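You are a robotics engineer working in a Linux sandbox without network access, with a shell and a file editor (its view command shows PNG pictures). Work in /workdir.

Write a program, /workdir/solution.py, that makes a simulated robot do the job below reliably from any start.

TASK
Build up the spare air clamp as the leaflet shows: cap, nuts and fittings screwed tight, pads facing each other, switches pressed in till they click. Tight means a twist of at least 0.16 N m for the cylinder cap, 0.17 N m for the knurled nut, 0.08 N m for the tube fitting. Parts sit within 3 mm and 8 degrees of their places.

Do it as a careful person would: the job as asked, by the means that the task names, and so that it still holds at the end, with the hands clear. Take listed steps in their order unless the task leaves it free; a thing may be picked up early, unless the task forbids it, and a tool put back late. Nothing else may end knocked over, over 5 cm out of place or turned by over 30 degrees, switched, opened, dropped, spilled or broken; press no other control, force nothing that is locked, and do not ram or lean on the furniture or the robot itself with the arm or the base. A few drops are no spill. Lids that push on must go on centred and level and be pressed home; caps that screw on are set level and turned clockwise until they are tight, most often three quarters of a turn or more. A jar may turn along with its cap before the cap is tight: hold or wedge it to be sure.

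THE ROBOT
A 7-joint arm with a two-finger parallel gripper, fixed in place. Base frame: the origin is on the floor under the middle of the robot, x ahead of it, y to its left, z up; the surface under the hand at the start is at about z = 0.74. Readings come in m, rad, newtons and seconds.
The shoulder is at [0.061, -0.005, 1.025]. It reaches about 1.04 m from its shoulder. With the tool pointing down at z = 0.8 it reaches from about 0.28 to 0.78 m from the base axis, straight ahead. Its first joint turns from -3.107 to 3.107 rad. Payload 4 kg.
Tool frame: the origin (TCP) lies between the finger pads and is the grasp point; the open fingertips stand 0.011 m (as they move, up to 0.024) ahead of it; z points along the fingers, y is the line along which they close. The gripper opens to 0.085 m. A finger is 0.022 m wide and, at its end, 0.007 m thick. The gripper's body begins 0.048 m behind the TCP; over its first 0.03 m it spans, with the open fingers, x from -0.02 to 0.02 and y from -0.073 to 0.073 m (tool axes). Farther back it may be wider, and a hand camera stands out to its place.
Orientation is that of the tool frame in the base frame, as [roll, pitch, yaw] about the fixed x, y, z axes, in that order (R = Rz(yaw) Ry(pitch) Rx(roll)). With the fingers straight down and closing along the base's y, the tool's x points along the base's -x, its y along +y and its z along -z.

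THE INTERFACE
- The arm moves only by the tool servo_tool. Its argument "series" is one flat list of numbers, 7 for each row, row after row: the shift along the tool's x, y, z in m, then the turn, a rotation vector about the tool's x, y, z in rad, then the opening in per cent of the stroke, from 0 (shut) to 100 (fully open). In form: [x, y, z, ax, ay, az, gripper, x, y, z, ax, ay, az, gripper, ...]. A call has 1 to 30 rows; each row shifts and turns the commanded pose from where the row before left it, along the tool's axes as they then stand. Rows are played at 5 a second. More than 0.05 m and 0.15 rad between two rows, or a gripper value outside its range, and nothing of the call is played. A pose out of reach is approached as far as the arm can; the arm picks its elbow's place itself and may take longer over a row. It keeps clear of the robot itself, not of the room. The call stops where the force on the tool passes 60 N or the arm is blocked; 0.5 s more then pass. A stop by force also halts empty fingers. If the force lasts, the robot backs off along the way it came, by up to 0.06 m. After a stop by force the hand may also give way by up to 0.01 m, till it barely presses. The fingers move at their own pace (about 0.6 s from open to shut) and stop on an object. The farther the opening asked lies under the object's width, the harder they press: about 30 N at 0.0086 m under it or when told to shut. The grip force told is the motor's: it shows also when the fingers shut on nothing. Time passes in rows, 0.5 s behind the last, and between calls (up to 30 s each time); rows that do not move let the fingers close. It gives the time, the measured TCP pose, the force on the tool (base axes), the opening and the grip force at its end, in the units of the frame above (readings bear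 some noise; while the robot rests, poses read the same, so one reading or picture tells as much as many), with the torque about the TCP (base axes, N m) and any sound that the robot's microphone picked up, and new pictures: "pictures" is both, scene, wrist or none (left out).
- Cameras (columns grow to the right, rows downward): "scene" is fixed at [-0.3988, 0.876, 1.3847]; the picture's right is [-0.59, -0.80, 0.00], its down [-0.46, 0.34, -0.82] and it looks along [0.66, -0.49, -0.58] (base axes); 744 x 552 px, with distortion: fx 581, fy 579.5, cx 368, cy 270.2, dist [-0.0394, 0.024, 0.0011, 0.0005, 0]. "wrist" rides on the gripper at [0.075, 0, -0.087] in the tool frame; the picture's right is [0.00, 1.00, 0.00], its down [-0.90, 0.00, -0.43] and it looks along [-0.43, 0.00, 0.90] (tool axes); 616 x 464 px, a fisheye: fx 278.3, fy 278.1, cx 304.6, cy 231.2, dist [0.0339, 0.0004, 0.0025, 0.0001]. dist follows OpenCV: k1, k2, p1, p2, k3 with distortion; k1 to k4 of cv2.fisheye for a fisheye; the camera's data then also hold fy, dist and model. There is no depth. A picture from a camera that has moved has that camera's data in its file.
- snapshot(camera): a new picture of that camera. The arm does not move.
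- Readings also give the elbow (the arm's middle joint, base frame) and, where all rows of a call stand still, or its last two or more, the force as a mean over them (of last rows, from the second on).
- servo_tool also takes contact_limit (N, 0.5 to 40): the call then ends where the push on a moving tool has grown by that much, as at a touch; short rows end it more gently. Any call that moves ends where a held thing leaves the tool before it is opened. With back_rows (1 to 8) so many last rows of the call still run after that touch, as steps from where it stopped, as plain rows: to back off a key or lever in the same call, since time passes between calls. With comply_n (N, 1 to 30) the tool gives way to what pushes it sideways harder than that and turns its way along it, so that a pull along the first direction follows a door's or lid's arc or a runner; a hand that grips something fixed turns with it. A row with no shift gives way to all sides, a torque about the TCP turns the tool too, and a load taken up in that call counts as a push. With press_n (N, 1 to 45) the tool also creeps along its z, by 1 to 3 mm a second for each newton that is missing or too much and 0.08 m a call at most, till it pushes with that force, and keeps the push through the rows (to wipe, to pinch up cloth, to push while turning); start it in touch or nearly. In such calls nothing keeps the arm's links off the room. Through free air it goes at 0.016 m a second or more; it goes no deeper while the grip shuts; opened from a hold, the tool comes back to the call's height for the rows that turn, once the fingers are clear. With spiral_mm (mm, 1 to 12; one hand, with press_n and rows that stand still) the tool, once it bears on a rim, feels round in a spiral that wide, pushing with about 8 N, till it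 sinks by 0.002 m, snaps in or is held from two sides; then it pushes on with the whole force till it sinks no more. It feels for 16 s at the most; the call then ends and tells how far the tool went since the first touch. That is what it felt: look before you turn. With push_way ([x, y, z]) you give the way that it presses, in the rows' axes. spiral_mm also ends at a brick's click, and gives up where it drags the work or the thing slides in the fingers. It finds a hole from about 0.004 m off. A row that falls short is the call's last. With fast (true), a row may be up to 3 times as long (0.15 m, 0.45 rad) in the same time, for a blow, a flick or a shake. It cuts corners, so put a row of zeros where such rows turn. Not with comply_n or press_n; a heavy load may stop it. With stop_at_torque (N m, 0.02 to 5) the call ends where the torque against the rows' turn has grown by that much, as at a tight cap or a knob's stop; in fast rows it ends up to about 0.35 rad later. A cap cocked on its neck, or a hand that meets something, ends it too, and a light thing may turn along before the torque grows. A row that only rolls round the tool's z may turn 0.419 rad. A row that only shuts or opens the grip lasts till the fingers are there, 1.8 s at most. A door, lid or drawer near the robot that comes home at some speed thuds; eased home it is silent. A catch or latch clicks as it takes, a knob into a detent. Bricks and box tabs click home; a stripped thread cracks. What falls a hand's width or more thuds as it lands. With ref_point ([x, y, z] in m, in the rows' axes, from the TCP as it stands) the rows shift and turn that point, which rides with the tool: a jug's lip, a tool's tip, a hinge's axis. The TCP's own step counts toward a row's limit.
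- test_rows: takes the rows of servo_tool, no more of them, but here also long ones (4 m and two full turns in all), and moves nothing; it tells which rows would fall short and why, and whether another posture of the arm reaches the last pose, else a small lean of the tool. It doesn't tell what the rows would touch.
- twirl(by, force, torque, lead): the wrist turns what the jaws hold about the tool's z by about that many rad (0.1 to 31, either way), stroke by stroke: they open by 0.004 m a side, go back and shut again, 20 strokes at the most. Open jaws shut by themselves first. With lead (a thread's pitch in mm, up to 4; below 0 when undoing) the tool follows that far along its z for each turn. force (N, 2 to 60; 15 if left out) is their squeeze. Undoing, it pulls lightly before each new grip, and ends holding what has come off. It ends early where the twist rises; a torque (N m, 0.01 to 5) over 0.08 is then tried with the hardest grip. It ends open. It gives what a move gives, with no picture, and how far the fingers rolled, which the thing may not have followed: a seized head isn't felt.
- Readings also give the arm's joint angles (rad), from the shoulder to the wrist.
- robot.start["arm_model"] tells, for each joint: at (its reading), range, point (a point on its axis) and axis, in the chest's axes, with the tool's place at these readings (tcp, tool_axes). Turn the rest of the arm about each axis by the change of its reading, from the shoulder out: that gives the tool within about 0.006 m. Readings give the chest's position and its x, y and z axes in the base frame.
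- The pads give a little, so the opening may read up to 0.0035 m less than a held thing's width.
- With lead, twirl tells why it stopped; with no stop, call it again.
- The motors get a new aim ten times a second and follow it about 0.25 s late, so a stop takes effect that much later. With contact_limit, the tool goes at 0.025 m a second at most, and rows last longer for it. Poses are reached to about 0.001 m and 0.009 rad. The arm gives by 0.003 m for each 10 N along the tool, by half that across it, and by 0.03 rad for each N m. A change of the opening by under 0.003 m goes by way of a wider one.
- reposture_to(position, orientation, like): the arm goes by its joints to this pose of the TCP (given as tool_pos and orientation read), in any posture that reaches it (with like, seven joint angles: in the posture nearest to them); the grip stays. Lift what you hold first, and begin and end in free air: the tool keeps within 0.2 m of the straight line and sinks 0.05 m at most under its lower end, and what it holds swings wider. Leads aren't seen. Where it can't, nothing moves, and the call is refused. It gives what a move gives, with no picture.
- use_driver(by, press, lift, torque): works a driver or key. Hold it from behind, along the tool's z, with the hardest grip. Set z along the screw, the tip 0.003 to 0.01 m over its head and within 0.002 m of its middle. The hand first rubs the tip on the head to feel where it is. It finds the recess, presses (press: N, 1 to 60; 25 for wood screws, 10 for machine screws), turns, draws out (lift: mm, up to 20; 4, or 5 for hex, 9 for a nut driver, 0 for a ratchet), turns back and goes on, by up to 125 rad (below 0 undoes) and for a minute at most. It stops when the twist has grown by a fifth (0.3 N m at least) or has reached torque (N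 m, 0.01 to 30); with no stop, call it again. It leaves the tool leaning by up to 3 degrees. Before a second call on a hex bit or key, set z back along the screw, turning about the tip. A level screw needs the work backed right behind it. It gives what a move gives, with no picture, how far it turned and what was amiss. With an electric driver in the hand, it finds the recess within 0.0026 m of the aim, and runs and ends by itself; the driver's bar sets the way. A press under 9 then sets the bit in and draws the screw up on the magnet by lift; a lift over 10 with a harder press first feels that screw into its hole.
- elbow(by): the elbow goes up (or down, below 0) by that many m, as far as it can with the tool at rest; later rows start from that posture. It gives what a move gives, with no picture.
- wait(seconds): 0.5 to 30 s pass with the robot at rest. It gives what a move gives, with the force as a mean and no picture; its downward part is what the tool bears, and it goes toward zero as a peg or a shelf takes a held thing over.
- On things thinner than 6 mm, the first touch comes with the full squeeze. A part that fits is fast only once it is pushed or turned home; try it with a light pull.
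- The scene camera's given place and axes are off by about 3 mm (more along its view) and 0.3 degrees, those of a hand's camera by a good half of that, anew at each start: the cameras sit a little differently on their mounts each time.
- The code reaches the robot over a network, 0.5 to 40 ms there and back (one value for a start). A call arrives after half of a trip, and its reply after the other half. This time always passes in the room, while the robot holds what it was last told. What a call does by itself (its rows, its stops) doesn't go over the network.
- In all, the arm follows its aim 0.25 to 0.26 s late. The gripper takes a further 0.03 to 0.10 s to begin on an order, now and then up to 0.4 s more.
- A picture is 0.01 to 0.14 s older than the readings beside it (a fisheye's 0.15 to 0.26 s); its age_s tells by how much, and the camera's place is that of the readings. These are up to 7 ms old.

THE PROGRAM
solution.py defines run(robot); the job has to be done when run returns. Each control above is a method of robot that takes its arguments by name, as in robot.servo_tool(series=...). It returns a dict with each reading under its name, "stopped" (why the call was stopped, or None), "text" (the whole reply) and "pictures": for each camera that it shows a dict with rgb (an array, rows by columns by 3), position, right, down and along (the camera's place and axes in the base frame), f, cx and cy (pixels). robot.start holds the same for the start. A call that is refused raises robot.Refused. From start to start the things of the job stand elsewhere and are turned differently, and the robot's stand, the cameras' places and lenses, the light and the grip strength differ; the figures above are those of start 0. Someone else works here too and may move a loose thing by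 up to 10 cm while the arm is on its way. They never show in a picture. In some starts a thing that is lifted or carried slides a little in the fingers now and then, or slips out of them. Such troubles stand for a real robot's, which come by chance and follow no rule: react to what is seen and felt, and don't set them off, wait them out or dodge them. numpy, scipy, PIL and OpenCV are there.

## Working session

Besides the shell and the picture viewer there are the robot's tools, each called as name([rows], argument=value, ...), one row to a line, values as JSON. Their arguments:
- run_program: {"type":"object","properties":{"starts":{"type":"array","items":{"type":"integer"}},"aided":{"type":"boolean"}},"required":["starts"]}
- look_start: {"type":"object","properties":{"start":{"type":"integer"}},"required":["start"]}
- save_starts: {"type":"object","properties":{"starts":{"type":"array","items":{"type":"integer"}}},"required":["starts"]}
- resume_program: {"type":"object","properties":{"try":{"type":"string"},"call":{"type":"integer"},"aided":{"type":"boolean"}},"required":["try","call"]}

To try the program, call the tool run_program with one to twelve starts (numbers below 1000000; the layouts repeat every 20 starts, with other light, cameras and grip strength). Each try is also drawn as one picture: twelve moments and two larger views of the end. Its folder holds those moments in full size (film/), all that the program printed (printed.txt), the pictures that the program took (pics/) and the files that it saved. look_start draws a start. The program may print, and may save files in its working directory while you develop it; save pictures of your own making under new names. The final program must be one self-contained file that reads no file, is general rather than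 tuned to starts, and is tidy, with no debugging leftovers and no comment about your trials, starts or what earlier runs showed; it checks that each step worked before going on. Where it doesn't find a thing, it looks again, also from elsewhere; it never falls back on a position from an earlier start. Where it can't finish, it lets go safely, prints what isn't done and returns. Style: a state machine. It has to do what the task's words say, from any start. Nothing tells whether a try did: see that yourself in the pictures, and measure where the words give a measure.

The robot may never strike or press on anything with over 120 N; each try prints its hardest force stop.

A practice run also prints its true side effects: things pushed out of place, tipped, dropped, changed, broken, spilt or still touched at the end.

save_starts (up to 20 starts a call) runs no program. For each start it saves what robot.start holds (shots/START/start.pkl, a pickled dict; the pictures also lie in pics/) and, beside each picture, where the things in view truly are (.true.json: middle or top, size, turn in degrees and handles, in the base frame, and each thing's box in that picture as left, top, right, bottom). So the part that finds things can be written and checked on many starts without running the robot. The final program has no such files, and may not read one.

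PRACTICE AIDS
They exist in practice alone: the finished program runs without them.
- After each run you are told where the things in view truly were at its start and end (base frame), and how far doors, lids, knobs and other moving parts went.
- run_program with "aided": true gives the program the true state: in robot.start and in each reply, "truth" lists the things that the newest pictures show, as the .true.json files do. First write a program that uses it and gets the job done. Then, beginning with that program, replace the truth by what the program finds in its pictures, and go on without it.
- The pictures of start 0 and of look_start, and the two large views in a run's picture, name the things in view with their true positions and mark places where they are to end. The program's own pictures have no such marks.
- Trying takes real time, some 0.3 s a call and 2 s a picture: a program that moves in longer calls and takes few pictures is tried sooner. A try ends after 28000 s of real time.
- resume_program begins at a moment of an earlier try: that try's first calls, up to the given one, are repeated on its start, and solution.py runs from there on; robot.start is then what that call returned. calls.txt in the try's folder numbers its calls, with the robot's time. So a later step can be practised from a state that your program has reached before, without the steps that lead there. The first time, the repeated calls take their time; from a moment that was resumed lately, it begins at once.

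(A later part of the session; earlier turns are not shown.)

```bash
cd /workdir && cat src/p4_arm.py src/p5_bench.py
```

```text
# ---------------------------------------------------------------- the arm

SHOULDER = np.array([0.061, -0.005, 1.025])
UPPER_ARM, FOREARM, HAND = 0.4208, 0.3185, 0.3095
FULL_SPAN = 0.73
CAMERA = np.array([0.075, 0, -0.087])
STROKE = 0.085
ROLL_LIMIT = 2.7


def facing(heading, lean=0.0):
    """The axes of a tool that points down, leaning towards the heading, which is the way its camera looks."""
    return turn(UP * heading) @ turn(-LEFT * lean) @ POSE_DOWN


def tilt_and_heading(T):
    tilt = swing(-UP, T[:3, 2])
    return tilt, yaw_of(turn(-tilt) @ T[:3, :3] @ POSE_DOWN)


def azimuth(position):
    return np.arctan2(position[1] - SHOULDER[1], position[0] - SHOULDER[0])


def posture(T):
    """With the elbow up: how far the wrist is from the shoulder and from its axis, its bend and its roll."""
    wrist = T[:3, 3] - HAND * T[:3, 2] - SHOULDER
    span, radius = length(wrist), length(wrist[:2])
    cosine = (span ** 2 + FOREARM ** 2 - UPPER_ARM ** 2) / (2 * span * FOREARM)
    slope = np.arctan2(wrist[2], radius) - np.arccos(np.clip(cosine, -1, 1))
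    forearm = np.array([*(np.cos(slope) * wrist[:2] / radius), np.sin(slope)])
    hinge = np.cross(forearm, T[:3, 2])
    return span, radius, np.arccos(forearm @ T[:3, 2]), np.arctan2(hinge @ T[:3, 0], -hinge @ T[:3, 1])


def reachable(T):
    span, radius, bend, roll = posture(T)
    return 0.3 < span < FULL_SPAN and radius > 0.25 and 0.35 < bend < 1.93 and abs(roll) < ROLL_LIMIT


def raised(T, by):
    """The pose, higher up by so much, and tilted about the TCP if the arm would be too short otherwise."""
    T = shifted(T, UP * by)
    side = turn(UP * azimuth(T[:3, 3])) @ LEFT
    tilted = (turned(T, -side * tilt * DEG, T[:3, 3]) for tilt in range(20))
    return next((one for one in tilted if posture(one)[0] < FULL_SPAN), T)


def lookout(spot, heading, height):
    """A pose with the camera this high over the spot, tilted as far as it takes to reach it, or None."""
    upright = pose(spot + UP * height, facing(heading)) @ pose(-CAMERA)
    side = turn(UP * azimuth(spot)) @ LEFT
    tilted = (turned(upright, side * tilt * DEG, spot) for tilt in sorted(range(-40, 41, 4), key=abs))
    return next((T for T in tilted if reachable(T) and posture(T)[0] < 0.69), None)


def between(A, B, step, roll=None):
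    """Poses from A to B, a row apart: straight, or round the robot if the wrist's roll at A is given."""
    (tilt_a, heading_a), (tilt_b, heading_b) = tilt_and_heading(A), tilt_and_heading(B)
    a, b = A[:3, 3], B[:3, 3]
    spin, sweep = wrap(heading_b - heading_a), 0.0
    if roll is not None:
        sweep = wrap(azimuth(b) - azimuth(a))
        spin += 2 * np.pi * round((posture(B)[3] - roll + sweep - spin) / (2 * np.pi))
    b = SHOULDER + turn(-UP * sweep) @ (b - SHOULDER)
    way = np.hypot(length(b - a), sweep * max(length((a - SHOULDER)[:2]), length((b - SHOULDER)[:2])))
    count = max(1, int(np.ceil(max(way / step, (abs(spin) + length(tilt_b - tilt_a)) / 0.145) - 0.01)))
    return [pose(SHOULDER + turn(UP * sweep * u) @ (a + u * (b - a) - SHOULDER),
                 turn(tilt_a + u * (tilt_b - tilt_a)) @ facing(heading_a + u * spin))
            for u in np.arange(1, count + 1) / count]


class Arm:
    """Keeps the last readings, the commanded pose (aim) and the commanded opening (width)."""

    def __init__(self, robot):
        self.robot = robot
        self.reply = robot.start
        self.aim = self.tool
        self.clicks = 0
        self.width = min(self.opening, STROKE)
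        self.camera = inverse(self.tool) @ place_of(robot.start['pictures']['wrist'])

    @property
    def tool(self):
        return pose(self.reply['tool_pos'], Rotation.from_euler('xyz', self.reply['orientation']).as_matrix())

    @property
    def opening(self):
        return self.reply['opening']

    @property
    def roll(self):
        """The wrist's roll as posture tells it, in the turn where the last joint stands."""
        joint = self.reply['joint angles'][6]
        return joint + wrap(posture(self.aim)[3] - joint)

    def play(self, steps, **options):
        """Runs through (pose, width) steps. Tells whether it got to the end."""
        for first in range(0, len(steps), 30):
            chunk = steps[first:first + 30]
            poses = [self.aim] + [T for T, _ in chunk]
            series = []
            for A, (B, width) in zip(poses, chunk):
                move = inverse(A) @ B
                series += [*move[:3, 3], *turn_of(move[:3, :3]), np.clip(100 * width / STROKE, 0, 100)]
            self.reply = self.robot.servo_tool(series=[float(x) for x in series], pictures='none', **options)
            self.aim, self.width = chunk[-1]
            self.clicks += any(sound in self.reply['text'] for sound in ('snap', 'click'))
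            if self.reply['stopped'] or 'out of reach' in self.reply['text']:
                self.aim = self.halted(poses)
                return False
        return True

    def halted(self, poses):
        """The commanded pose after a stop: as far along the rows as the tool got."""
        here = self.tool[:3, 3]
        options = []
        for A, B in zip(poses, poses[1:]):
            way = B[:3, 3] - A[:3, 3]
            options.append(shifted(A, way * np.clip((here - A[:3, 3]) @ way / (way @ way + 1e-12), 0, 1)))
        aim = min(options, key=lambda T: length(T[:3, 3] - here))
        astray = length(aim[:3, 3] - here) > 4 * MM or length(turn_of(aim[:3, :3].T @ self.tool[:3, :3])) > 0.04
        return self.tool if astray else aim

    def follow(self, poses, width=None, **options):
        return self.play([(T, self.width if width is None else width) for T in poses], **options)

    def move(self, target, step=20 * MM, **options):
        return self.follow(between(self.aim, target, step), **options)

    def shift(self, by, step=20 * MM, **options):
        return self.move(shifted(self.aim, by), step, **options)

    def descend(self, target, stages, limit, point=(0, 0, 0)):
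        """Comes down to the target in stages of (height, row length), and tells whether it met nothing.

        After each stage the aim is trimmed by how far the point, given in the tool's frame, is off.
        """
        trim = np.zeros(3)
        for height, step in stages:
            goal = shifted(target, UP * height * MM)
            if not self.move(shifted(goal, trim), step * MM, contact_limit=limit):
                return False
            trim += 0.7 * (apply(goal, point) - apply(self.tool, point))
        return True

    def grip(self, width):
        self.follow([self.aim], width)

    def rest(self):
        self.reply = self.robot.wait(seconds=0.5)

    def look(self, camera='wrist'):
        if camera == 'scene':
            picture = self.robot.snapshot(camera=camera)['pictures'][camera]
            return View(picture, place_of(picture))
        self.rest()
        picture = self.robot.snapshot(camera=camera)['pictures'][camera]
        return View(picture, self.tool @ self.camera, hand(self.tool, self.opening))

    def unfold(self):
        """Brings a shoulder that leans backward into the usual posture, high above the bench."""
        if self.reply['joint angles'][1] >= 0:
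            return
        bearing = azimuth(self.aim[:3, 3])
        high = SHOULDER + turn(UP * bearing) @ (0.33, 0, 0.1)
        self.move(pose(high, self.aim[:3, :3]), 45 * MM)
        target = pose(high, facing(bearing + np.pi / 2))
        try:
            self.reply = self.robot.reposture_to(
                position=high.tolist(), orientation=Rotation.from_matrix(target[:3, :3]).as_euler('xyz').tolist(),
                like=[bearing, 0.15, 0, 1.5, 0, 1.5, posture(target)[3]])
            self.aim = target
        except self.robot.Refused:
            pass


# ---------------------------------------------------------------- planning

HOVER = 75 * MM
ROOM = 12 * MM
LEANS = np.arange(-60, 46, 7.5) * DEG
SKEWS = np.arange(-30, 31, 15) * DEG
PROBE = Shape(rods=[(0, 0, 2, 0, 10, '')], step=10)


def tool_for(T, grip, side=1, lean=0.0, edge=0):
    """The tool's pose to take a part at T. With edge at 1 or -1 a corner of the pads takes it."""
    axis = side * T[:3, :3] @ grip.axis
    on_pads = (6.5 * MM * edge, 0, fingertip(grip.width) - (6 - 1.5 * abs(edge)) * MM)
    return pose(apply(T, grip.point), facing(np.arctan2(-axis[0], axis[1]), lean)) @ pose(-np.array(on_pads))


@dataclass
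class Seat:
    """The place of a part on the clamp. The hand is free to turn a round part by arc to either side."""
    kind: Kind
    pose: np.ndarray
    arc: float = 0.0

    @property
    def first_stroke(self):
        return min(self.arc, 0.6) if self.kind.thread else 0.0

    def at(self, height, yaw=0.0):
        """The part's pose with its foot at this height over the table, in mm."""
        return self.pose @ flat(0, 0, (height - self.kind.seated) * MM, yaw)


@dataclass
class Grasp:
    """A way to pick up a thing. hold is the thing's pose in the tool's frame.

    goal is the thing as it is to be set down, if it can't be fitted from this hold.
    """
    thing: Thing
    grip: Grip
    tool: np.ndarray
    hold: np.ndarray
    opening: float
    cost: float
    goal: Thing = None


class Bench:
    """What is known of the table: the clamp, the leaflet, the mat's outline, the loose and the fitted things."""

    def __init__(self, clamp):
        self.clamp, self.leaflet, self.mat = clamp, None, None
        self.loose, self.fitted = [], {}

    def bodies(self, *but):
        return [body for body in (self.clamp, self.leaflet, *self.fitted.values(), *self.loose)
                if body and body not in but]

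    def room(self, tool, width, load=None, but=None):
        """How near the hand and its load come to anything on the table."""
        others = self.bodies(but)
        gap = hand(tool, width).gap(others)
        return Body(load.shape, tool @ load.pose).gap(others, gap) if load else gap

    def search(self, views, centre, half, cell, kinds):
        """Things of these kinds that the views show and that aren't known yet."""
        known = self.bodies(self.leaflet)
        return find_things(lay_out(views, centre, half, cell, self.mat, self.leaflet, known), kinds, known)

    def refresh(self, view, centre, target=None):
        """Brings the loose things round the centre up to date. Returns the target as it now stands, if it is seen."""
        missing, renewed = [], {}
        for thing in list(self.loose):
            if thing.kind is RACK or length((thing.middle - centre)[:2]) > 170 * MM:
                continue
            cover = self.bodies(thing)
            if thing is target or in_sight(view, thing, cover):
                self.loose.remove(thing)
                seen = polish([view], settle([view], thing, cover), cover)
                if seen.score > 0.45:
                    renewed[thing] = seen
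                    self.loose.append(seen)
                else:
                    missing.append(thing)
        found = self.search([view], centre, 0.22, 1.5 * MM, [thing.kind for thing in missing]) if missing else []
        for thing in missing:
            alike = [other for other in found if other.kind is thing.kind]
            if alike:
                renewed[thing] = min(alike, key=lambda other: length(other.middle - thing.middle))
                found.remove(renewed[thing])
            if alike or thing is not target:
                self.loose.append(renewed.get(thing, thing))
        return renewed.get(target)

    def seat(self, kind, index):
        x, y, yaw = kind.seats[index]
        T = self.clamp.pose @ flat(x * MM, y * MM, kind.seated * MM, yaw * DEG)
        if kind is PAD:
            T = self.fitted[JAW, index].pose @ inverse(self.seat(JAW, index).pose) @ T
        if not kind.round:
            return Seat(kind, T)
        grip, runs = kind.grips[0], [[]]
        for heading in azimuth(T[:3, 3]) + np.arange(40, 321, 5) * DEG:
            tool = tool_for(flat(*T[:3, 3], heading) @ pose(UP * MM * (0 if kind.thread else kind.home - kind.seated)), grip)
            if reachable(tool) and self.room(tool, grip.width + 8 * MM) > 2 * MM:
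                runs[-1].append(heading)
            else:
                runs.append([])
        run = max(runs, key=len) or [yaw_of(T) + np.pi / 2]
        return Seat(kind, flat(*T[:3, 3], np.mean(run)), np.ptp(run) / 2)

    def route(self, start, roll, goal, width, load=None):
        """Poses from start to goal that keep clear of everything, or None."""
        def clear(poses, room):
            return all(0.25 < posture(T)[0] < FULL_SPAN + 5 * MM and self.room(T, width, load) >= room for T in poses)

        def high(poses):
            bodies = [body for T in poses for body in (hand(T, width), load and Body(load.shape, T @ load.pose))]
            return min(body.bottom for body in bodies if body) > TABLE + 58 * MM

        def via(T, height, pull):
            return raised(shifted(T, turn(UP * azimuth(T[:3, 3])) @ (-pull, 0, 0)), height - T[2, 3])

        top = max(start[2, 3], goal[2, 3])
        vias = [(start, goal)] + [(via(start, top + rise, pull), via(goal, top + rise, pull))
                                  for pull, rise in product((0, 0.05, 0.1), (0, 0.03, 0.06, 0.1))]
        near = 0.7 * min(ROOM, self.room(start, width, load), self.room(goal, width, load))
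        for a, b in vias:
            across = between(a, b, ROOM, roll)
            if high(across) and clear(across, ROOM) and clear(between(start, a, ROOM) + between(b, goal, ROOM), near):
                legs = between(start, a, 30 * MM), between(a, b, 40 * MM, roll), between(b, goal, 25 * MM)
                return [*legs[0], a, *legs[1], b, *legs[2]]
        return None

    def grasp(self, thing, T, grip, side, lean, skew):
        """A way to take the thing, seen as standing at T, or None. The fingers turn it by skew as they shut."""
        T = turned(T, UP * skew, apply(T, grip.point))
        for edge, spare in product(grip.edges, np.array((16, 8)) * MM + abs(skew) * 24 * MM):
            tool = tool_for(T, grip, side, lean, edge)
            lacking = TABLE + 1.5 * MM - hand(tool, grip.width).bottom
            tool = shifted(tool, UP * max(lacking, 0))
            if lacking > 3 * MM or not (reachable(tool) and reachable(shifted(tool, UP * 30 * MM))):
                continue
            room = self.room(tool, grip.width + spare, but=thing)
            if room > 2.5 * MM and hand(tool, grip.width + spare).gap([thing]) > 1 * MM:
                cost = 2 * MM / room + 4 * MM / spare + abs(lean) + abs(skew) + 0.3 * abs(edge) + 0.5 * (side < 0)
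                return Grasp(thing, grip, tool, inverse(tool) @ T, grip.width + spare, cost + 0.1 * abs(posture(tool)[3]))
        return None

    def grasps(self, thing, grips, leans, skews=(0,)):
        """The ways to take the thing with these grips, leans and skews, the best first."""
        spins = thing.kind.spins if abs(thing.down[2]) > 0.99 else 1
        poses = [thing.pose @ flat(0, 0, 0, 2 * np.pi * spin / spins) for spin in range(spins)]
        sides, skews = (SIDES, skews) if spins <= 2 else ((1,), (0,))
        found = [self.grasp(thing, T, grip, *way) for T, grip, *way in product(poses, grips, sides, leans, skews)
                 if abs(T[2, :3] @ grip.axis) < 0.1]
        return sorted(filter(None, found), key=lambda grasp: grasp.cost)

    def suits(self, seat, hold, but=None):
        """Whether a part in this hold can be brought home."""
        kind = seat.kind
        tools = [seat.at(kind.home, yaw) @ inverse(hold) for yaw in (0, -seat.first_stroke)]
        return (all(reachable(tool) and self.room(tool, kind.grips[0].width + 8 * MM, but=but) > 1.5 * MM for tool in tools)
                and reachable(seat.at(kind.rim + 15) @ inverse(hold)))

    def spots(self, thing):
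        """A few free places on the mat to set the thing down, well within reach."""
        rated = []
        for x, y in product(np.arange(-200, 121, 40) * MM, np.arange(-280, 281, 40) * MM):
            spot = apply(self.clamp.pose, (x, y, 0))
            inside = cv2.pointPolygonTest(np.float32(self.mat / MM), spot[:2] / MM, True) * MM
            room = min(inside, Body(PROBE, pose(spot)).gap(self.bodies(thing), 80 * MM))
            if room > thing.shape.radius + 12 * MM:
                far = abs(length((spot - SHOULDER)[:2]) - 0.52)
                rated.append((0.3 * far + 0.05 * length(spot - thing.middle) - room, spot))
        spots = []
        for _, spot in sorted(rated, key=lambda pair: pair[0]):
            if all(length(spot - other) > 70 * MM for other in spots):
                spots.append(spot)
        return spots[:4]

    def goals(self, thing, hold, width, rests, spots):
        """The thing as it could be set down from this hold, in these ways to rest, at these spots."""
        for down, spot, bearing in product(rests, spots, (180, 135, 225, 90, 270, 45, 315, 0)):
            way = hold[:3, :3] @ down
            if abs(way[1]) > 0.1:
                continue
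            T = pose(axes=facing(azimuth(spot) + bearing * DEG, np.arctan2(way[0], way[2]))) @ hold
            body = Body(thing.shape, T)
            T = shifted(T, spot - (*body.middle[:2], body.bottom))
            tool = T @ inverse(hold)
            if (reachable(tool) and reachable(shifted(tool, UP * HOVER)) and hand(tool, width).bottom > TABLE - 1.5 * MM
                    and self.room(tool, width + 12 * MM, but=thing) > 8 * MM):
                yield Thing.of(thing.kind, T)

    def plan(self, thing, seat, moves, spots):
        """The first grasp of a way to bring the thing home that sets it down this often on the way, or None."""
        kind = thing.kind
        if moves == 0:
            grasps = (grasp for lean in (0, 3, 8, 15, 25) if thing.upright
                      for grasp in self.grasps(thing, kind.grips[:1], {-lean * DEG, lean * DEG}))
            return next((grasp for grasp in grasps if self.suits(seat, grasp.hold, thing)), None)
        rests = kind.rests[:1] if moves == 1 else kind.rests
        options = (replace(grasp, goal=goal)
                   for grasp in self.grasps(thing, kind.grips, LEANS, SKEWS)
                   for goal in islice(self.goals(thing, grasp.hold, grasp.grip.width, rests, spots), 3))
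        return next((grasp for grasp in islice(options, 12)
                     if self.without(thing).plan(grasp.goal, seat, moves - 1, spots)), None)

    def without(self, thing):
        bench = copy(self)
        bench.loose = [other for other in self.loose if other is not thing]
        return bench

    def choose(self, things, seat):
        """The easiest grasp that helps to bring one of these things home, or None."""
        for moves in range(3):
            plans = [self.plan(thing, seat, moves, self.spots(thing) if moves else ()) for thing in things]
            if any(plans):
                return min(filter(None, plans), key=lambda grasp: grasp.cost)
        return None
```

```bash
cd /workdir && cat src/p6_job.py dev/h.py dev/a1.py dev/env.py
```

```text
# ---------------------------------------------------------------- the job

# Places of the camera in the clamp's frame: x, y, heading and height. The first survey ends close over the clamp.
SURVEYS = ([(0.06, y, 180, 0.38) for y in (-0.24, 0, 0.24)]
           + [(-0.02, 0.04, -90, 0.25), (-0.02, -0.04, 90, 0.25), (0.05, 0, 180, 0.22)],
           [(x, y * np.sign(x), 180, 0.27) for x in (-0.08, 0.14) for y in (-0.3, -0.1, 0.1, 0.3)],
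           [(x, y * np.sign(x), heading, 0.3) for x, heading in ((-0.12, 135), (0.1, 225)) for y in (-0.36, -0.12, 0.12, 0.36)])
PECKS = [(0, 0)] + [(0.8 * np.cos(angle), 0.8 * np.sin(angle)) for angle in np.array((0, 180, 60, 240, 120, 300)) * DEG]
MOST_SETBACKS, MOST_STATES = 8, 80


class Setback(Exception):
    """A step didn't work out."""


class State(Enum):
    FIND_CLAMP = auto()
    SURVEY = auto()
    CHOOSE = auto()
    APPROACH = auto()
    PICK = auto()
    SET_DOWN = auto()
    ALIGN = auto()
    INSERT = auto()
    SCREW = auto()
    RELEASE = auto()
    CHECK = auto()
    RECOVER = auto()
    GIVE_UP = auto()
    PARK = auto()
    DONE = auto()


class Job:
    """The state machine. Each state is the method of its name, which returns the next state."""

    def __init__(self, robot):
        self.arm = Arm(robot)
        self.todo = [(kind, index) for kind in PARTS for index in range(len(kind.seats))]
        self.bench = self.seat = self.grasp = self.load = None
        self.surveys = self.setbacks = self.states = 0

    def run(self):
        state = State.FIND_CLAMP
        while state is not State.DONE:
            state = self.step(state)
        left = ', '.join(f'{kind.name} {index + 1}' for kind, index in self.todo)
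        print(f'Not done: {left}.' if left else 'The air clamp is built up.')

    def step(self, state):
        ending = state in (State.GIVE_UP, State.PARK)
        self.states += 1
        if not ending and (self.setbacks > MOST_SETBACKS or self.states > MOST_STATES):
            return State.GIVE_UP
        try:
            return getattr(self, state.name.lower())()
        except (Setback, self.arm.robot.Refused) as trouble:
            print(f'{state.name.lower()}: {trouble}')
            self.setbacks += 1
            return State.DONE if ending else State.RECOVER

    # ------------------------------------------------------------ helpers

    @property
    def holding(self):
        return -4.5 * MM < self.arm.opening - self.grasp.grip.width < 2.5 * MM

    @property
    def height(self):
        """How high the foot of the load is over the table, in mm."""
        return ((self.arm.tool @ self.load.pose)[2, 3] - TABLE) / MM

    def require(self, arrived=True):
        if self.load and not self.holding:
            raise Setback(f'the {self.load.kind.name} has left the fingers')
        if not arrived:
            raise Setback('the hand did not get there')

    def travel(self, goal, width=None):
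        arm = self.arm
        path = self.bench.route(arm.aim, arm.roll, goal, width or arm.opening, self.load)
        if path is None:
            raise Setback('there is no free way')
        self.require(arm.follow(path, width))

    def rise(self, by=HOVER):
        """Goes straight up, gently at first."""
        first = raised(self.arm.aim, min(by, 30 * MM))
        return self.arm.follow(between(self.arm.aim, first, 8 * MM) + between(first, raised(self.arm.aim, by), 20 * MM))

    def let_go(self):
        """Stops pushing, opens a little and rises."""
        arm = self.arm
        arm.shift(UP * max(0, arm.tool[2, 3] - arm.aim[2, 3]))
        arm.grip(arm.opening + 8 * MM)
        self.load = None
        self.rise()

    def look_at_load(self):
        view = self.arm.look()
        self.require()
        pivot = apply(self.load.pose, self.grasp.grip.point)
        self.load = locate_load(view, self.arm.tool, self.load, pivot, self.bench.bodies())
        return view

    def new_goal(self):
        """A free place to set the load down, upright if its hold allows."""
        thing = Thing.of(self.load.kind, self.arm.tool @ self.load.pose)
        goals = self.bench.goals(thing, self.load.pose, self.grasp.grip.width, thing.kind.rests, self.bench.spots(thing))
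        self.grasp.goal = next(goals, None)
        if self.grasp.goal is None:
            raise Setback(f'there is no place to set the {thing.kind.name} down')

    def lower_onto_goal(self):
        target = self.grasp.goal.pose @ inverse(self.load.pose)
        self.travel(raised(target, HOVER))
        self.arm.descend(target, ((25, 10), (8, 4), (-3, 1.2)), 3)
        self.require()
        self.bench.loose.append(self.grasp.goal)
        self.let_go()

    # ------------------------------------------------------------ finding

    def find_clamp(self):
        arm = self.arm
        picture = arm.robot.start['pictures']['scene']
        clamp = find_clamp(View(picture, place_of(picture)))
        arm.unfold()
        for bearing in np.array((0, 40, 80, -40, -80)) * DEG:
            if clamp:
                break
            spot = (*SHOULDER[:2], TABLE) + turn(UP * bearing) @ (0.55, 0, 0)
            arm.follow(between(arm.aim, lookout(spot, bearing + np.pi, 0.48), 40 * MM, arm.roll), STROKE)
            clamp = find_clamp(arm.look()) or find_clamp(arm.look('scene'))
        if clamp is None:
            print('The clamp body is nowhere to be seen.')
            return State.DONE
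        self.bench = Bench(clamp)
        return State.SURVEY

    def survey(self):
        arm, bench = self.arm, self.bench
        views = []
        for x, y, heading, height in SURVEYS[self.surveys % len(SURVEYS)]:
            place = lookout(apply(bench.clamp.pose, (x, y, 0)), yaw_of(bench.clamp.pose) + heading * DEG, height)
            path = place is not None and bench.route(arm.aim, arm.roll, place, STROKE)
            if path and arm.follow(path, STROKE):
                views.append(arm.look())
        if len(views) < 2:
            raise Setback('the bench could not be looked over')
        if bench.mat is None:
            clamp, mount = calibrate(views, bench.clamp)
            if clamp.score < 0.35:
                self.surveys += 1
                raise Setback('the clamp body is not seen clearly')
            bench.clamp, arm.camera = clamp, arm.camera @ mount
            views = [view.corrected(mount) for view in views]
        centre = bench.clamp.pose[:3, 3]
        plans = [Plan(view, centre, 0.5, 3 * MM) for view in views]
        bench.leaflet = find_leaflet(plans, bench.clamp) or bench.leaflet
        bench.mat = mat_outline(plans, bench.clamp, 0.37 + 0.04 * min(self.surveys, 2))
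        bench.loose = []
        bench.loose = bench.search(views, centre, 0.5, 2 * MM, [RACK] + [kind for kind, _ in self.todo])
        self.surveys += 1
        return State.CHOOSE

    def choose(self):
        if not self.todo:
            return State.PARK
        kind, index = self.todo[0]
        self.seat = self.bench.seat(kind, index)
        self.grasp = self.bench.choose([thing for thing in self.bench.loose if thing.kind is kind], self.seat)
        if self.grasp:
            return State.APPROACH
        print(f'No {kind.name} to take is known; looking again.')
        self.setbacks += 1
        return State.SURVEY

    # ------------------------------------------------------------ fetching

    def approach(self):
        expected = self.grasp.thing
        self.travel(raised(self.grasp.tool, HOVER), self.grasp.opening)
        thing = self.bench.refresh(self.arm.look(), expected.middle, expected)
        if thing is None:
            print(f'The {expected.kind.name} is not where it was; looking again.')
            return State.SURVEY
        self.grasp = self.bench.choose([thing], self.seat)
        if self.grasp is None:
            return State.CHOOSE
        return State.PICK if length(thing.middle - expected.middle) < 8 * MM else State.APPROACH

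    def pick(self):
        arm, grasp = self.arm, self.grasp
        self.travel(raised(grasp.tool, HOVER), grasp.opening)
        self.require(arm.descend(grasp.tool, ((30, 10), (10, 5), (3, 2), (0, 1.5)), 6))
        arm.grip(0)
        if not self.holding:
            raise Setback(f'the fingers missed the {grasp.thing.kind.name}')
        off = inverse(arm.tool) @ grasp.tool
        self.load = Thing.of(grasp.thing.kind, pose(off[:3, 3] * (1, 0, 1), turn(turn_of(off[:3, :3]) * LEFT)) @ grasp.hold)
        self.bench.loose.remove(grasp.thing)
        self.require(self.rise())
        return State.SET_DOWN if grasp.goal else State.ALIGN

    def set_down(self):
        goal = self.grasp.goal
        self.travel(raised(goal.pose @ inverse(self.load.pose), HOVER))
        self.bench.refresh(self.look_at_load(), goal.middle)
        if self.bench.room(goal.pose @ inverse(self.load.pose), self.arm.opening + 8 * MM, self.load) < 4 * MM:
            self.new_goal()
            return State.SET_DOWN
        self.lower_onto_goal()
        return State.CHOOSE

    # ------------------------------------------------------------ fitting

    def align(self):
        bench, (kind, index) = self.bench, self.todo[0]
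        at_rim = self.seat.at(kind.rim) @ inverse(self.load.pose)
        hovers = [raised(at_rim, by * MM) for by in range(18, 100, 8)]
        self.travel(next((T for T in hovers if bench.room(T, self.arm.opening, self.load) > ROOM + 2 * MM), hovers[-1]))
        view = self.look_at_load()
        if kind is PAD:
            jaw = bench.fitted[JAW, index]
            cover = [*bench.bodies(jaw), Body(kind.shape, self.arm.tool @ self.load.pose)]
            seen = settle([view], jaw, cover, (3, 2, 1.5, 1.2))
            if seen.score > 0.35:
                bench.fitted[JAW, index] = seen
            self.seat = bench.seat(kind, index)
        if not bench.suits(self.seat, self.load.pose):
            raise Setback(f'the {kind.name} sits badly in the fingers')
        return State.INSERT

    def insert(self):
        arm, seat, kind = self.arm, self.seat, self.seat.kind
        start, clicks = kind.rim + 2, arm.clicks
        for peck in PECKS:
            target = pose((*np.multiply(peck, MM), 0)) @ seat.at(start) @ inverse(self.load.pose)
            arm.descend(target, ((10, 6), (5, 1.5), (2, 1), (0, 1))[any(peck):], kind.push, self.load.pose[:3, 3])
            self.require()
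            arm.shift(UP * min(0, kind.home - 2.5 - self.height) * MM, 1.2 * MM, contact_limit=kind.push)
            self.require()
            if arm.clicks > clicks if kind is SWITCH else self.height < kind.home + kind.slack:
                return State.SCREW if kind.thread else State.RELEASE
            start = min(self.height + 2, kind.rim + 2)
            arm.shift(UP * 8 * MM, 2 * MM)
        self.rise(15 * MM)
        print(f'The {kind.name} does not slide in; looking again.')
        self.setbacks += 1
        return State.ALIGN

    def screw(self):
        arm, seat, kind = self.arm, self.seat, self.seat.kind
        thread, grip = kind.thread, kind.grips[0]
        full = 2 * np.pi * thread.turns

        def tool_at(yaw, done):
            return tool_for(seat.at(max(kind.seated, kind.home - thread.lead * done / (2 * np.pi)), yaw), grip)

        def stroke(yaw, done, by):
            count = int(np.ceil(by / 0.41))
            return [(tool_at(yaw - part, done + part), 0) for part in np.linspace(0, by, count + 1)[1:]]

        def regrip(yaw, done):
            wide, count = grip.width + 8 * MM, int(np.ceil((seat.arc - yaw) / 0.41))
            centring = between(arm.aim, tool_at(yaw, done), 10 * MM)
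            back = [tool_at(way, done) for way in np.linspace(yaw, seat.arc, count + 1)[1:]]
            aligned = length(centring[-1] - arm.aim).max() < 1e-6
            return [(T, wide) for T in [arm.aim, *centring * (not aligned), *back]] + [(back[-1], 0)]

        axis = seat.pose[:3, 3]
        arm.follow([shifted(turned(arm.aim, -UP * seat.first_stroke * u, axis), -UP * u * 1.2 * MM)
                    for u in np.linspace(0, 1, 6)[1:]])
        self.require()
        yaw, done = -seat.first_stroke, seat.first_stroke
        while done < full - 1.3:
            by = min(2 * seat.arc, full - 1.2 - done)
            self.require(arm.play(regrip(yaw, done) + stroke(seat.arc, done, by)))
            yaw, done = seat.arc - by, done + by
        twists = []
        while done < full + 4 * np.pi:
            steps = []
            if yaw - 0.17 < -seat.arc:
                steps, yaw = regrip(yaw, done), seat.arc
            self.require(arm.play(steps + stroke(yaw, done, 0.17)))
            yaw, done = yaw - 0.17, done + 0.17
            twists.append(arm.reply['ft_torque'][2])
            if sum(twist > thread.tight + 0.04 for twist in twists) >= 2:
                return State.RELEASE
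        raise Setback(f'the {kind.name} does not get tight')

    def release(self):
        self.let_go()
        return State.CHECK

    def check(self):
        bench, (kind, index) = self.bench, self.todo[0]
        view = self.arm.look()
        thing = Thing.of(kind, self.seat.pose)
        if kind is JAW:
            thing = settle([view], thing, bench.bodies())
        seen = locate_on_seat(view, thing, bench.bodies())
        bench.fitted[kind, index] = thing
        self.todo.pop(0)
        self.setbacks = self.states = 0
        return State.CHOOSE

    # ------------------------------------------------------------ ending

    def recover(self):
        arm = self.arm
        arm.rest()
        lost = self.load and not self.holding
        if lost or not self.load:
            self.load = None
            arm.grip(min(max(arm.width, arm.opening + 8 * MM), STROKE))
        self.rise(max(0, TABLE + 0.15 - arm.aim[2, 3]))
        if self.load:
            self.new_goal()
            return State.SET_DOWN
        return State.SURVEY if lost or self.bench.mat is None else State.CHOOSE

    def give_up(self):
        if self.load and self.holding:
            self.rise(max(0, TABLE + 0.15 - self.arm.aim[2, 3]))
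            self.new_goal()
            self.lower_onto_goal()
        return State.PARK

    def park(self):
        self.rise(max(0, TABLE + 0.25 - self.arm.aim[2, 3]))
        return State.DONE


def run(robot):
    Job(robot).run()


# ================= dev harness =================
import pickle, time
np.set_printoptions(precision=1, suppress=True, linewidth=250)
J = None; NS = [0]
def _rel(T):
    if J is None or J.bench is None: return T[:3, 3] * 1000
    return apply(inverse(J.bench.clamp.pose), T[:3, 3]) * 1000
def _extra(r):
    known = ('t:', 'tool_pos', 'orientation', 'ft_', 'opening', 'finger_force', 'joint angles', 'elbow', 'chest', 'joints allow', 'truth', 'mean force')
    return ' | '.join(l for l in r['text'].split('\n') if l and not l.startswith(known)).replace("the force on the tool changed by as much as was asked; the commanded pose now lies on the row's line, as far along as the tool got", 'TOUCH')[:300]
_play = Arm.play
def play(self, steps, **k):
    ok = _play(self, steps, **k); r = self.reply
    foot = f" foot{_rel(self.tool @ J.load.pose)}" if J and J.load else ''
    print(f"    t{r['t']:.0f} n{len(steps)} p{_rel(self.tool)}{foot} e{(self.tool - self.aim)[:3, 3] * 1000} F{r['ft_force']} Tz{r['ft_torque'][2]} o{r['opening'] * 1000:.1f}/{r['finger_force']} {_extra(r)}")
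    return ok
Arm.play = play
_look = Arm.look
def look(self, camera='wrist'):
    snap = self.robot.snapshot; got = []
    class R:
        def __getattr__(s, n): return getattr(robot, n)
        def snapshot(s, **k): got.append(snap(**k)); return got[-1]
    robot = self.robot; self.robot = R()
    try: v = _look(self, camera)
    finally: self.robot = robot
    d = dict(got[0]['pictures'][camera]); b = J.bench
    pk = lambda t: t and (getattr(getattr(t, 'kind', None), 'name', None), t.pose)
    d.update(tool=self.tool, opening=self.opening, camera=self.camera, truth=got[0].get('truth'), state=J.now, todo=[(k.name, i) for k, i in J.todo[:1]], load=pk(J.load), t=self.reply['t'],
             clamp=b and b.clamp.pose, leaflet=b and b.leaflet and b.leaflet.pose, mat=b and b.mat, loose=b and [pk(t) for t in b.loose], fitted=b and [pk(t) for t in b.fitted.values()], seat=J.seat and J.seat.pose,
             point=J.grasp and J.grasp.grip.point, target=J.grasp and pk(J.grasp.thing))
    pickle.dump(d, open(f'snap{NS[0]:03d}.pkl', 'wb')); print(f'    snap {NS[0]}'); NS[0] += 1
    return v
Arm.look = look
_ll = locate_load
def locate_load(view, tool, load, *a):
    r = _ll(view, tool, load, *a); D = r.pose @ inverse(load.pose)
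    print(f"  LOAD {load.kind.name} shift{(apply(r.pose, J.grasp.grip.point) - apply(load.pose, J.grasp.grip.point)) * 1000} pitch {turn_of(D[:3, :3])[1] / DEG:.1f} score {r.score:.2f}")
    return r
_ls = locate_on_seat
def locate_on_seat(view, thing, *a):
    r = _ls(view, thing, *a); print(f"  SEAT {thing.kind.name} at{_rel(r.pose)} yaw {wrap(yaw_of(r.pose) - yaw_of(J.seat.pose)) / DEG:.1f} score {r.score:.2f}")
    return r
_rf = Bench.refresh
def refresh(self, view, centre, target=None):
    r = _rf(self, view, centre, target)
    if target: print(f"  SEEN {target.kind.name} " + (f"moved{(r.middle - target.middle) * 1000} score {r.score:.2f}" if r else 'NOT'))
    return r
Bench.refresh = refresh
_step = Job.step
def step(self, state):
    global J; J = self; self.now = state.name; t = time.process_time()
    k = self.todo[0] if self.todo else None
    print(f"{state.name} {k and k[0].name} t{self.arm.reply['t']:.0f}")
    n = _step(self, state)
    if state is State.SURVEY: print('  FOUND', self.bench.clamp.score, [(x.kind.name, _rel(pose(x.middle)).round().tolist(), round(x.score, 2)) for x in self.bench.loose])
    if state is State.APPROACH and self.grasp: g = self.grasp; print(f"  GRASP{_rel(g.tool)} lean {np.arctan2(-g.tool[2, 0], -g.tool[2, 2]) / DEG:.0f} open {g.opening * 1000:.0f} cost {g.cost:.1f} goal {g.goal and _rel(g.goal.pose)}")
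    return n
Job.step = step
_run = run
def run(robot):
    try: _run(robot)
    except Exception:
        import traceback; print(traceback.format_exc()); print('CRASH')
    print('\n' * 3000)
exec(open('/workdir/dev/env.py').read())
KIND = {k.name: k for k in (*PARTS, RACK)}
def runsnaps(run): return [(f, pickle.load(open(f, 'rb'))) for f in sorted(glob.glob(f'/workdir/runs/{run}*/snap*.pkl'))]
def th(p): return p and Thing.of(KIND[p[0]], p[1])
def vw(d): return View(d, d['tool'] @ d['camera'], hand(d['tool'], d['opening']))
def bench_from(d):
    b = Bench(Thing.of(CLAMP, d['clamp'])); b.leaflet = d['leaflet'] is not None and Body(LEAFLET, d['leaflet']) or None; b.mat = d['mat']
    b.loose = [th(p) for p in d['loose']]; keys = [(k, i) for k in PARTS for i in range(len(k.seats))]; b.fitted = {k: th(p) for k, p in zip(keys, d['fitted'])}
    return b
def truth_near(d, kind, p):
    c = [t for t in d['truth'] or [] if NAMES.get(t['name']) is kind and 'centre' in t]
    return min(c, key=lambda t: length(np.array(t['centre']) - p), default=None)
def tag(f): return f.split('/')[-2][:3] + '.' + f.split('/')[-2].split('start')[1] + '.' + f[-6:-4]
import glob, json, pickle, time, sys
exec('\n'.join(open(f).read() for f in sorted(glob.glob('/workdir/src/p*.py'))))
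sys.path.insert(0, '/workdir/dev')
from util import load, tile, virt
np.set_printoptions(precision=2, suppress=True, linewidth=200)
NAMES = {'brass piston': PISTON, 'piston spring': SPRING, 'cylinder cap': CAP, 'clamp jaw': JAW, 'knurled nut': NUT, 'grip pad': PAD, 'tube fitting': FITTING, 'reed switch': SWITCH}
def start(n): return pickle.load(open(f'/workdir/shots/{n}/start.pkl', 'rb'))
def truth(n):
    out = []
    for c in ('scene', 'wrist'):
        for t in json.load(open(f'/workdir/shots/{n}/pics/000_{c}.true.json'))['things']:
            if not any(t['name'] == o['name'] and t.get('centre') == o.get('centre') for o in out): out.append(t)
    return out
def overlay(view, bodies, centre=None, half=None, n=500, scale=1):
    im = np.clip(view.rgb[..., ::-1], 0, 255).astype(np.uint8).copy()
    if centre is None:
        im = cv2.resize(im, None, fx=scale, fy=scale, interpolation=cv2.INTER_CUBIC)
        pr = lambda P: (view.project(P) + 0.5) * scale - 0.5
    else:
        c = np.array(centre, float); z = unit(c - view.eye); x = view.place[:3, 0]; x = unit(x - z * (x @ z)); y = np.cross(z, x); D = length(c - view.eye)
        u, v = np.meshgrid(np.linspace(-half, half, n), np.linspace(-half, half, n))
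        uv = view.project(c + u[..., None] * x + v[..., None] * y).astype(np.float32)
        im = cv2.remap(im, uv[..., 0], uv[..., 1], cv2.INTER_CUBIC)
        def pr(P):
            d = P - view.eye; return (np.stack([d @ x, d @ y], -1) * (D / (d @ z))[:, None] / half + 1) * (n - 1) / 2
    for b in bodies:
        pts, _, tr = b.shape.outline(apply(inverse(b.pose), view.eye))
        for p in pr(apply(b.pose, pts[tr > 0])):
            if np.abs(p).max() < 5000: cv2.circle(im, (int(round(p[0])), int(round(p[1]))), 0, (255, 0, 255), -1)
    return im
def snaps(n):
    return load(f'01[78]_start{n}/') if False else [pickle.load(open(f, 'rb')) for f in sorted(glob.glob(f'/workdir/runs/01[78]_start{n}/snap*.pkl'))]
def tool_of(r): return pose(r['tool_pos'], Rotation.from_euler('xyz', r['orientation']).as_matrix())
def camera0(n): s = start(n); return inverse(tool_of(s)) @ place_of(s['pictures']['wrist'])
def view_of(d, camera=None): return View(d, place_of(d) if camera is None else d['tool'] @ camera, hand(d['tool'], d['opening']))
```

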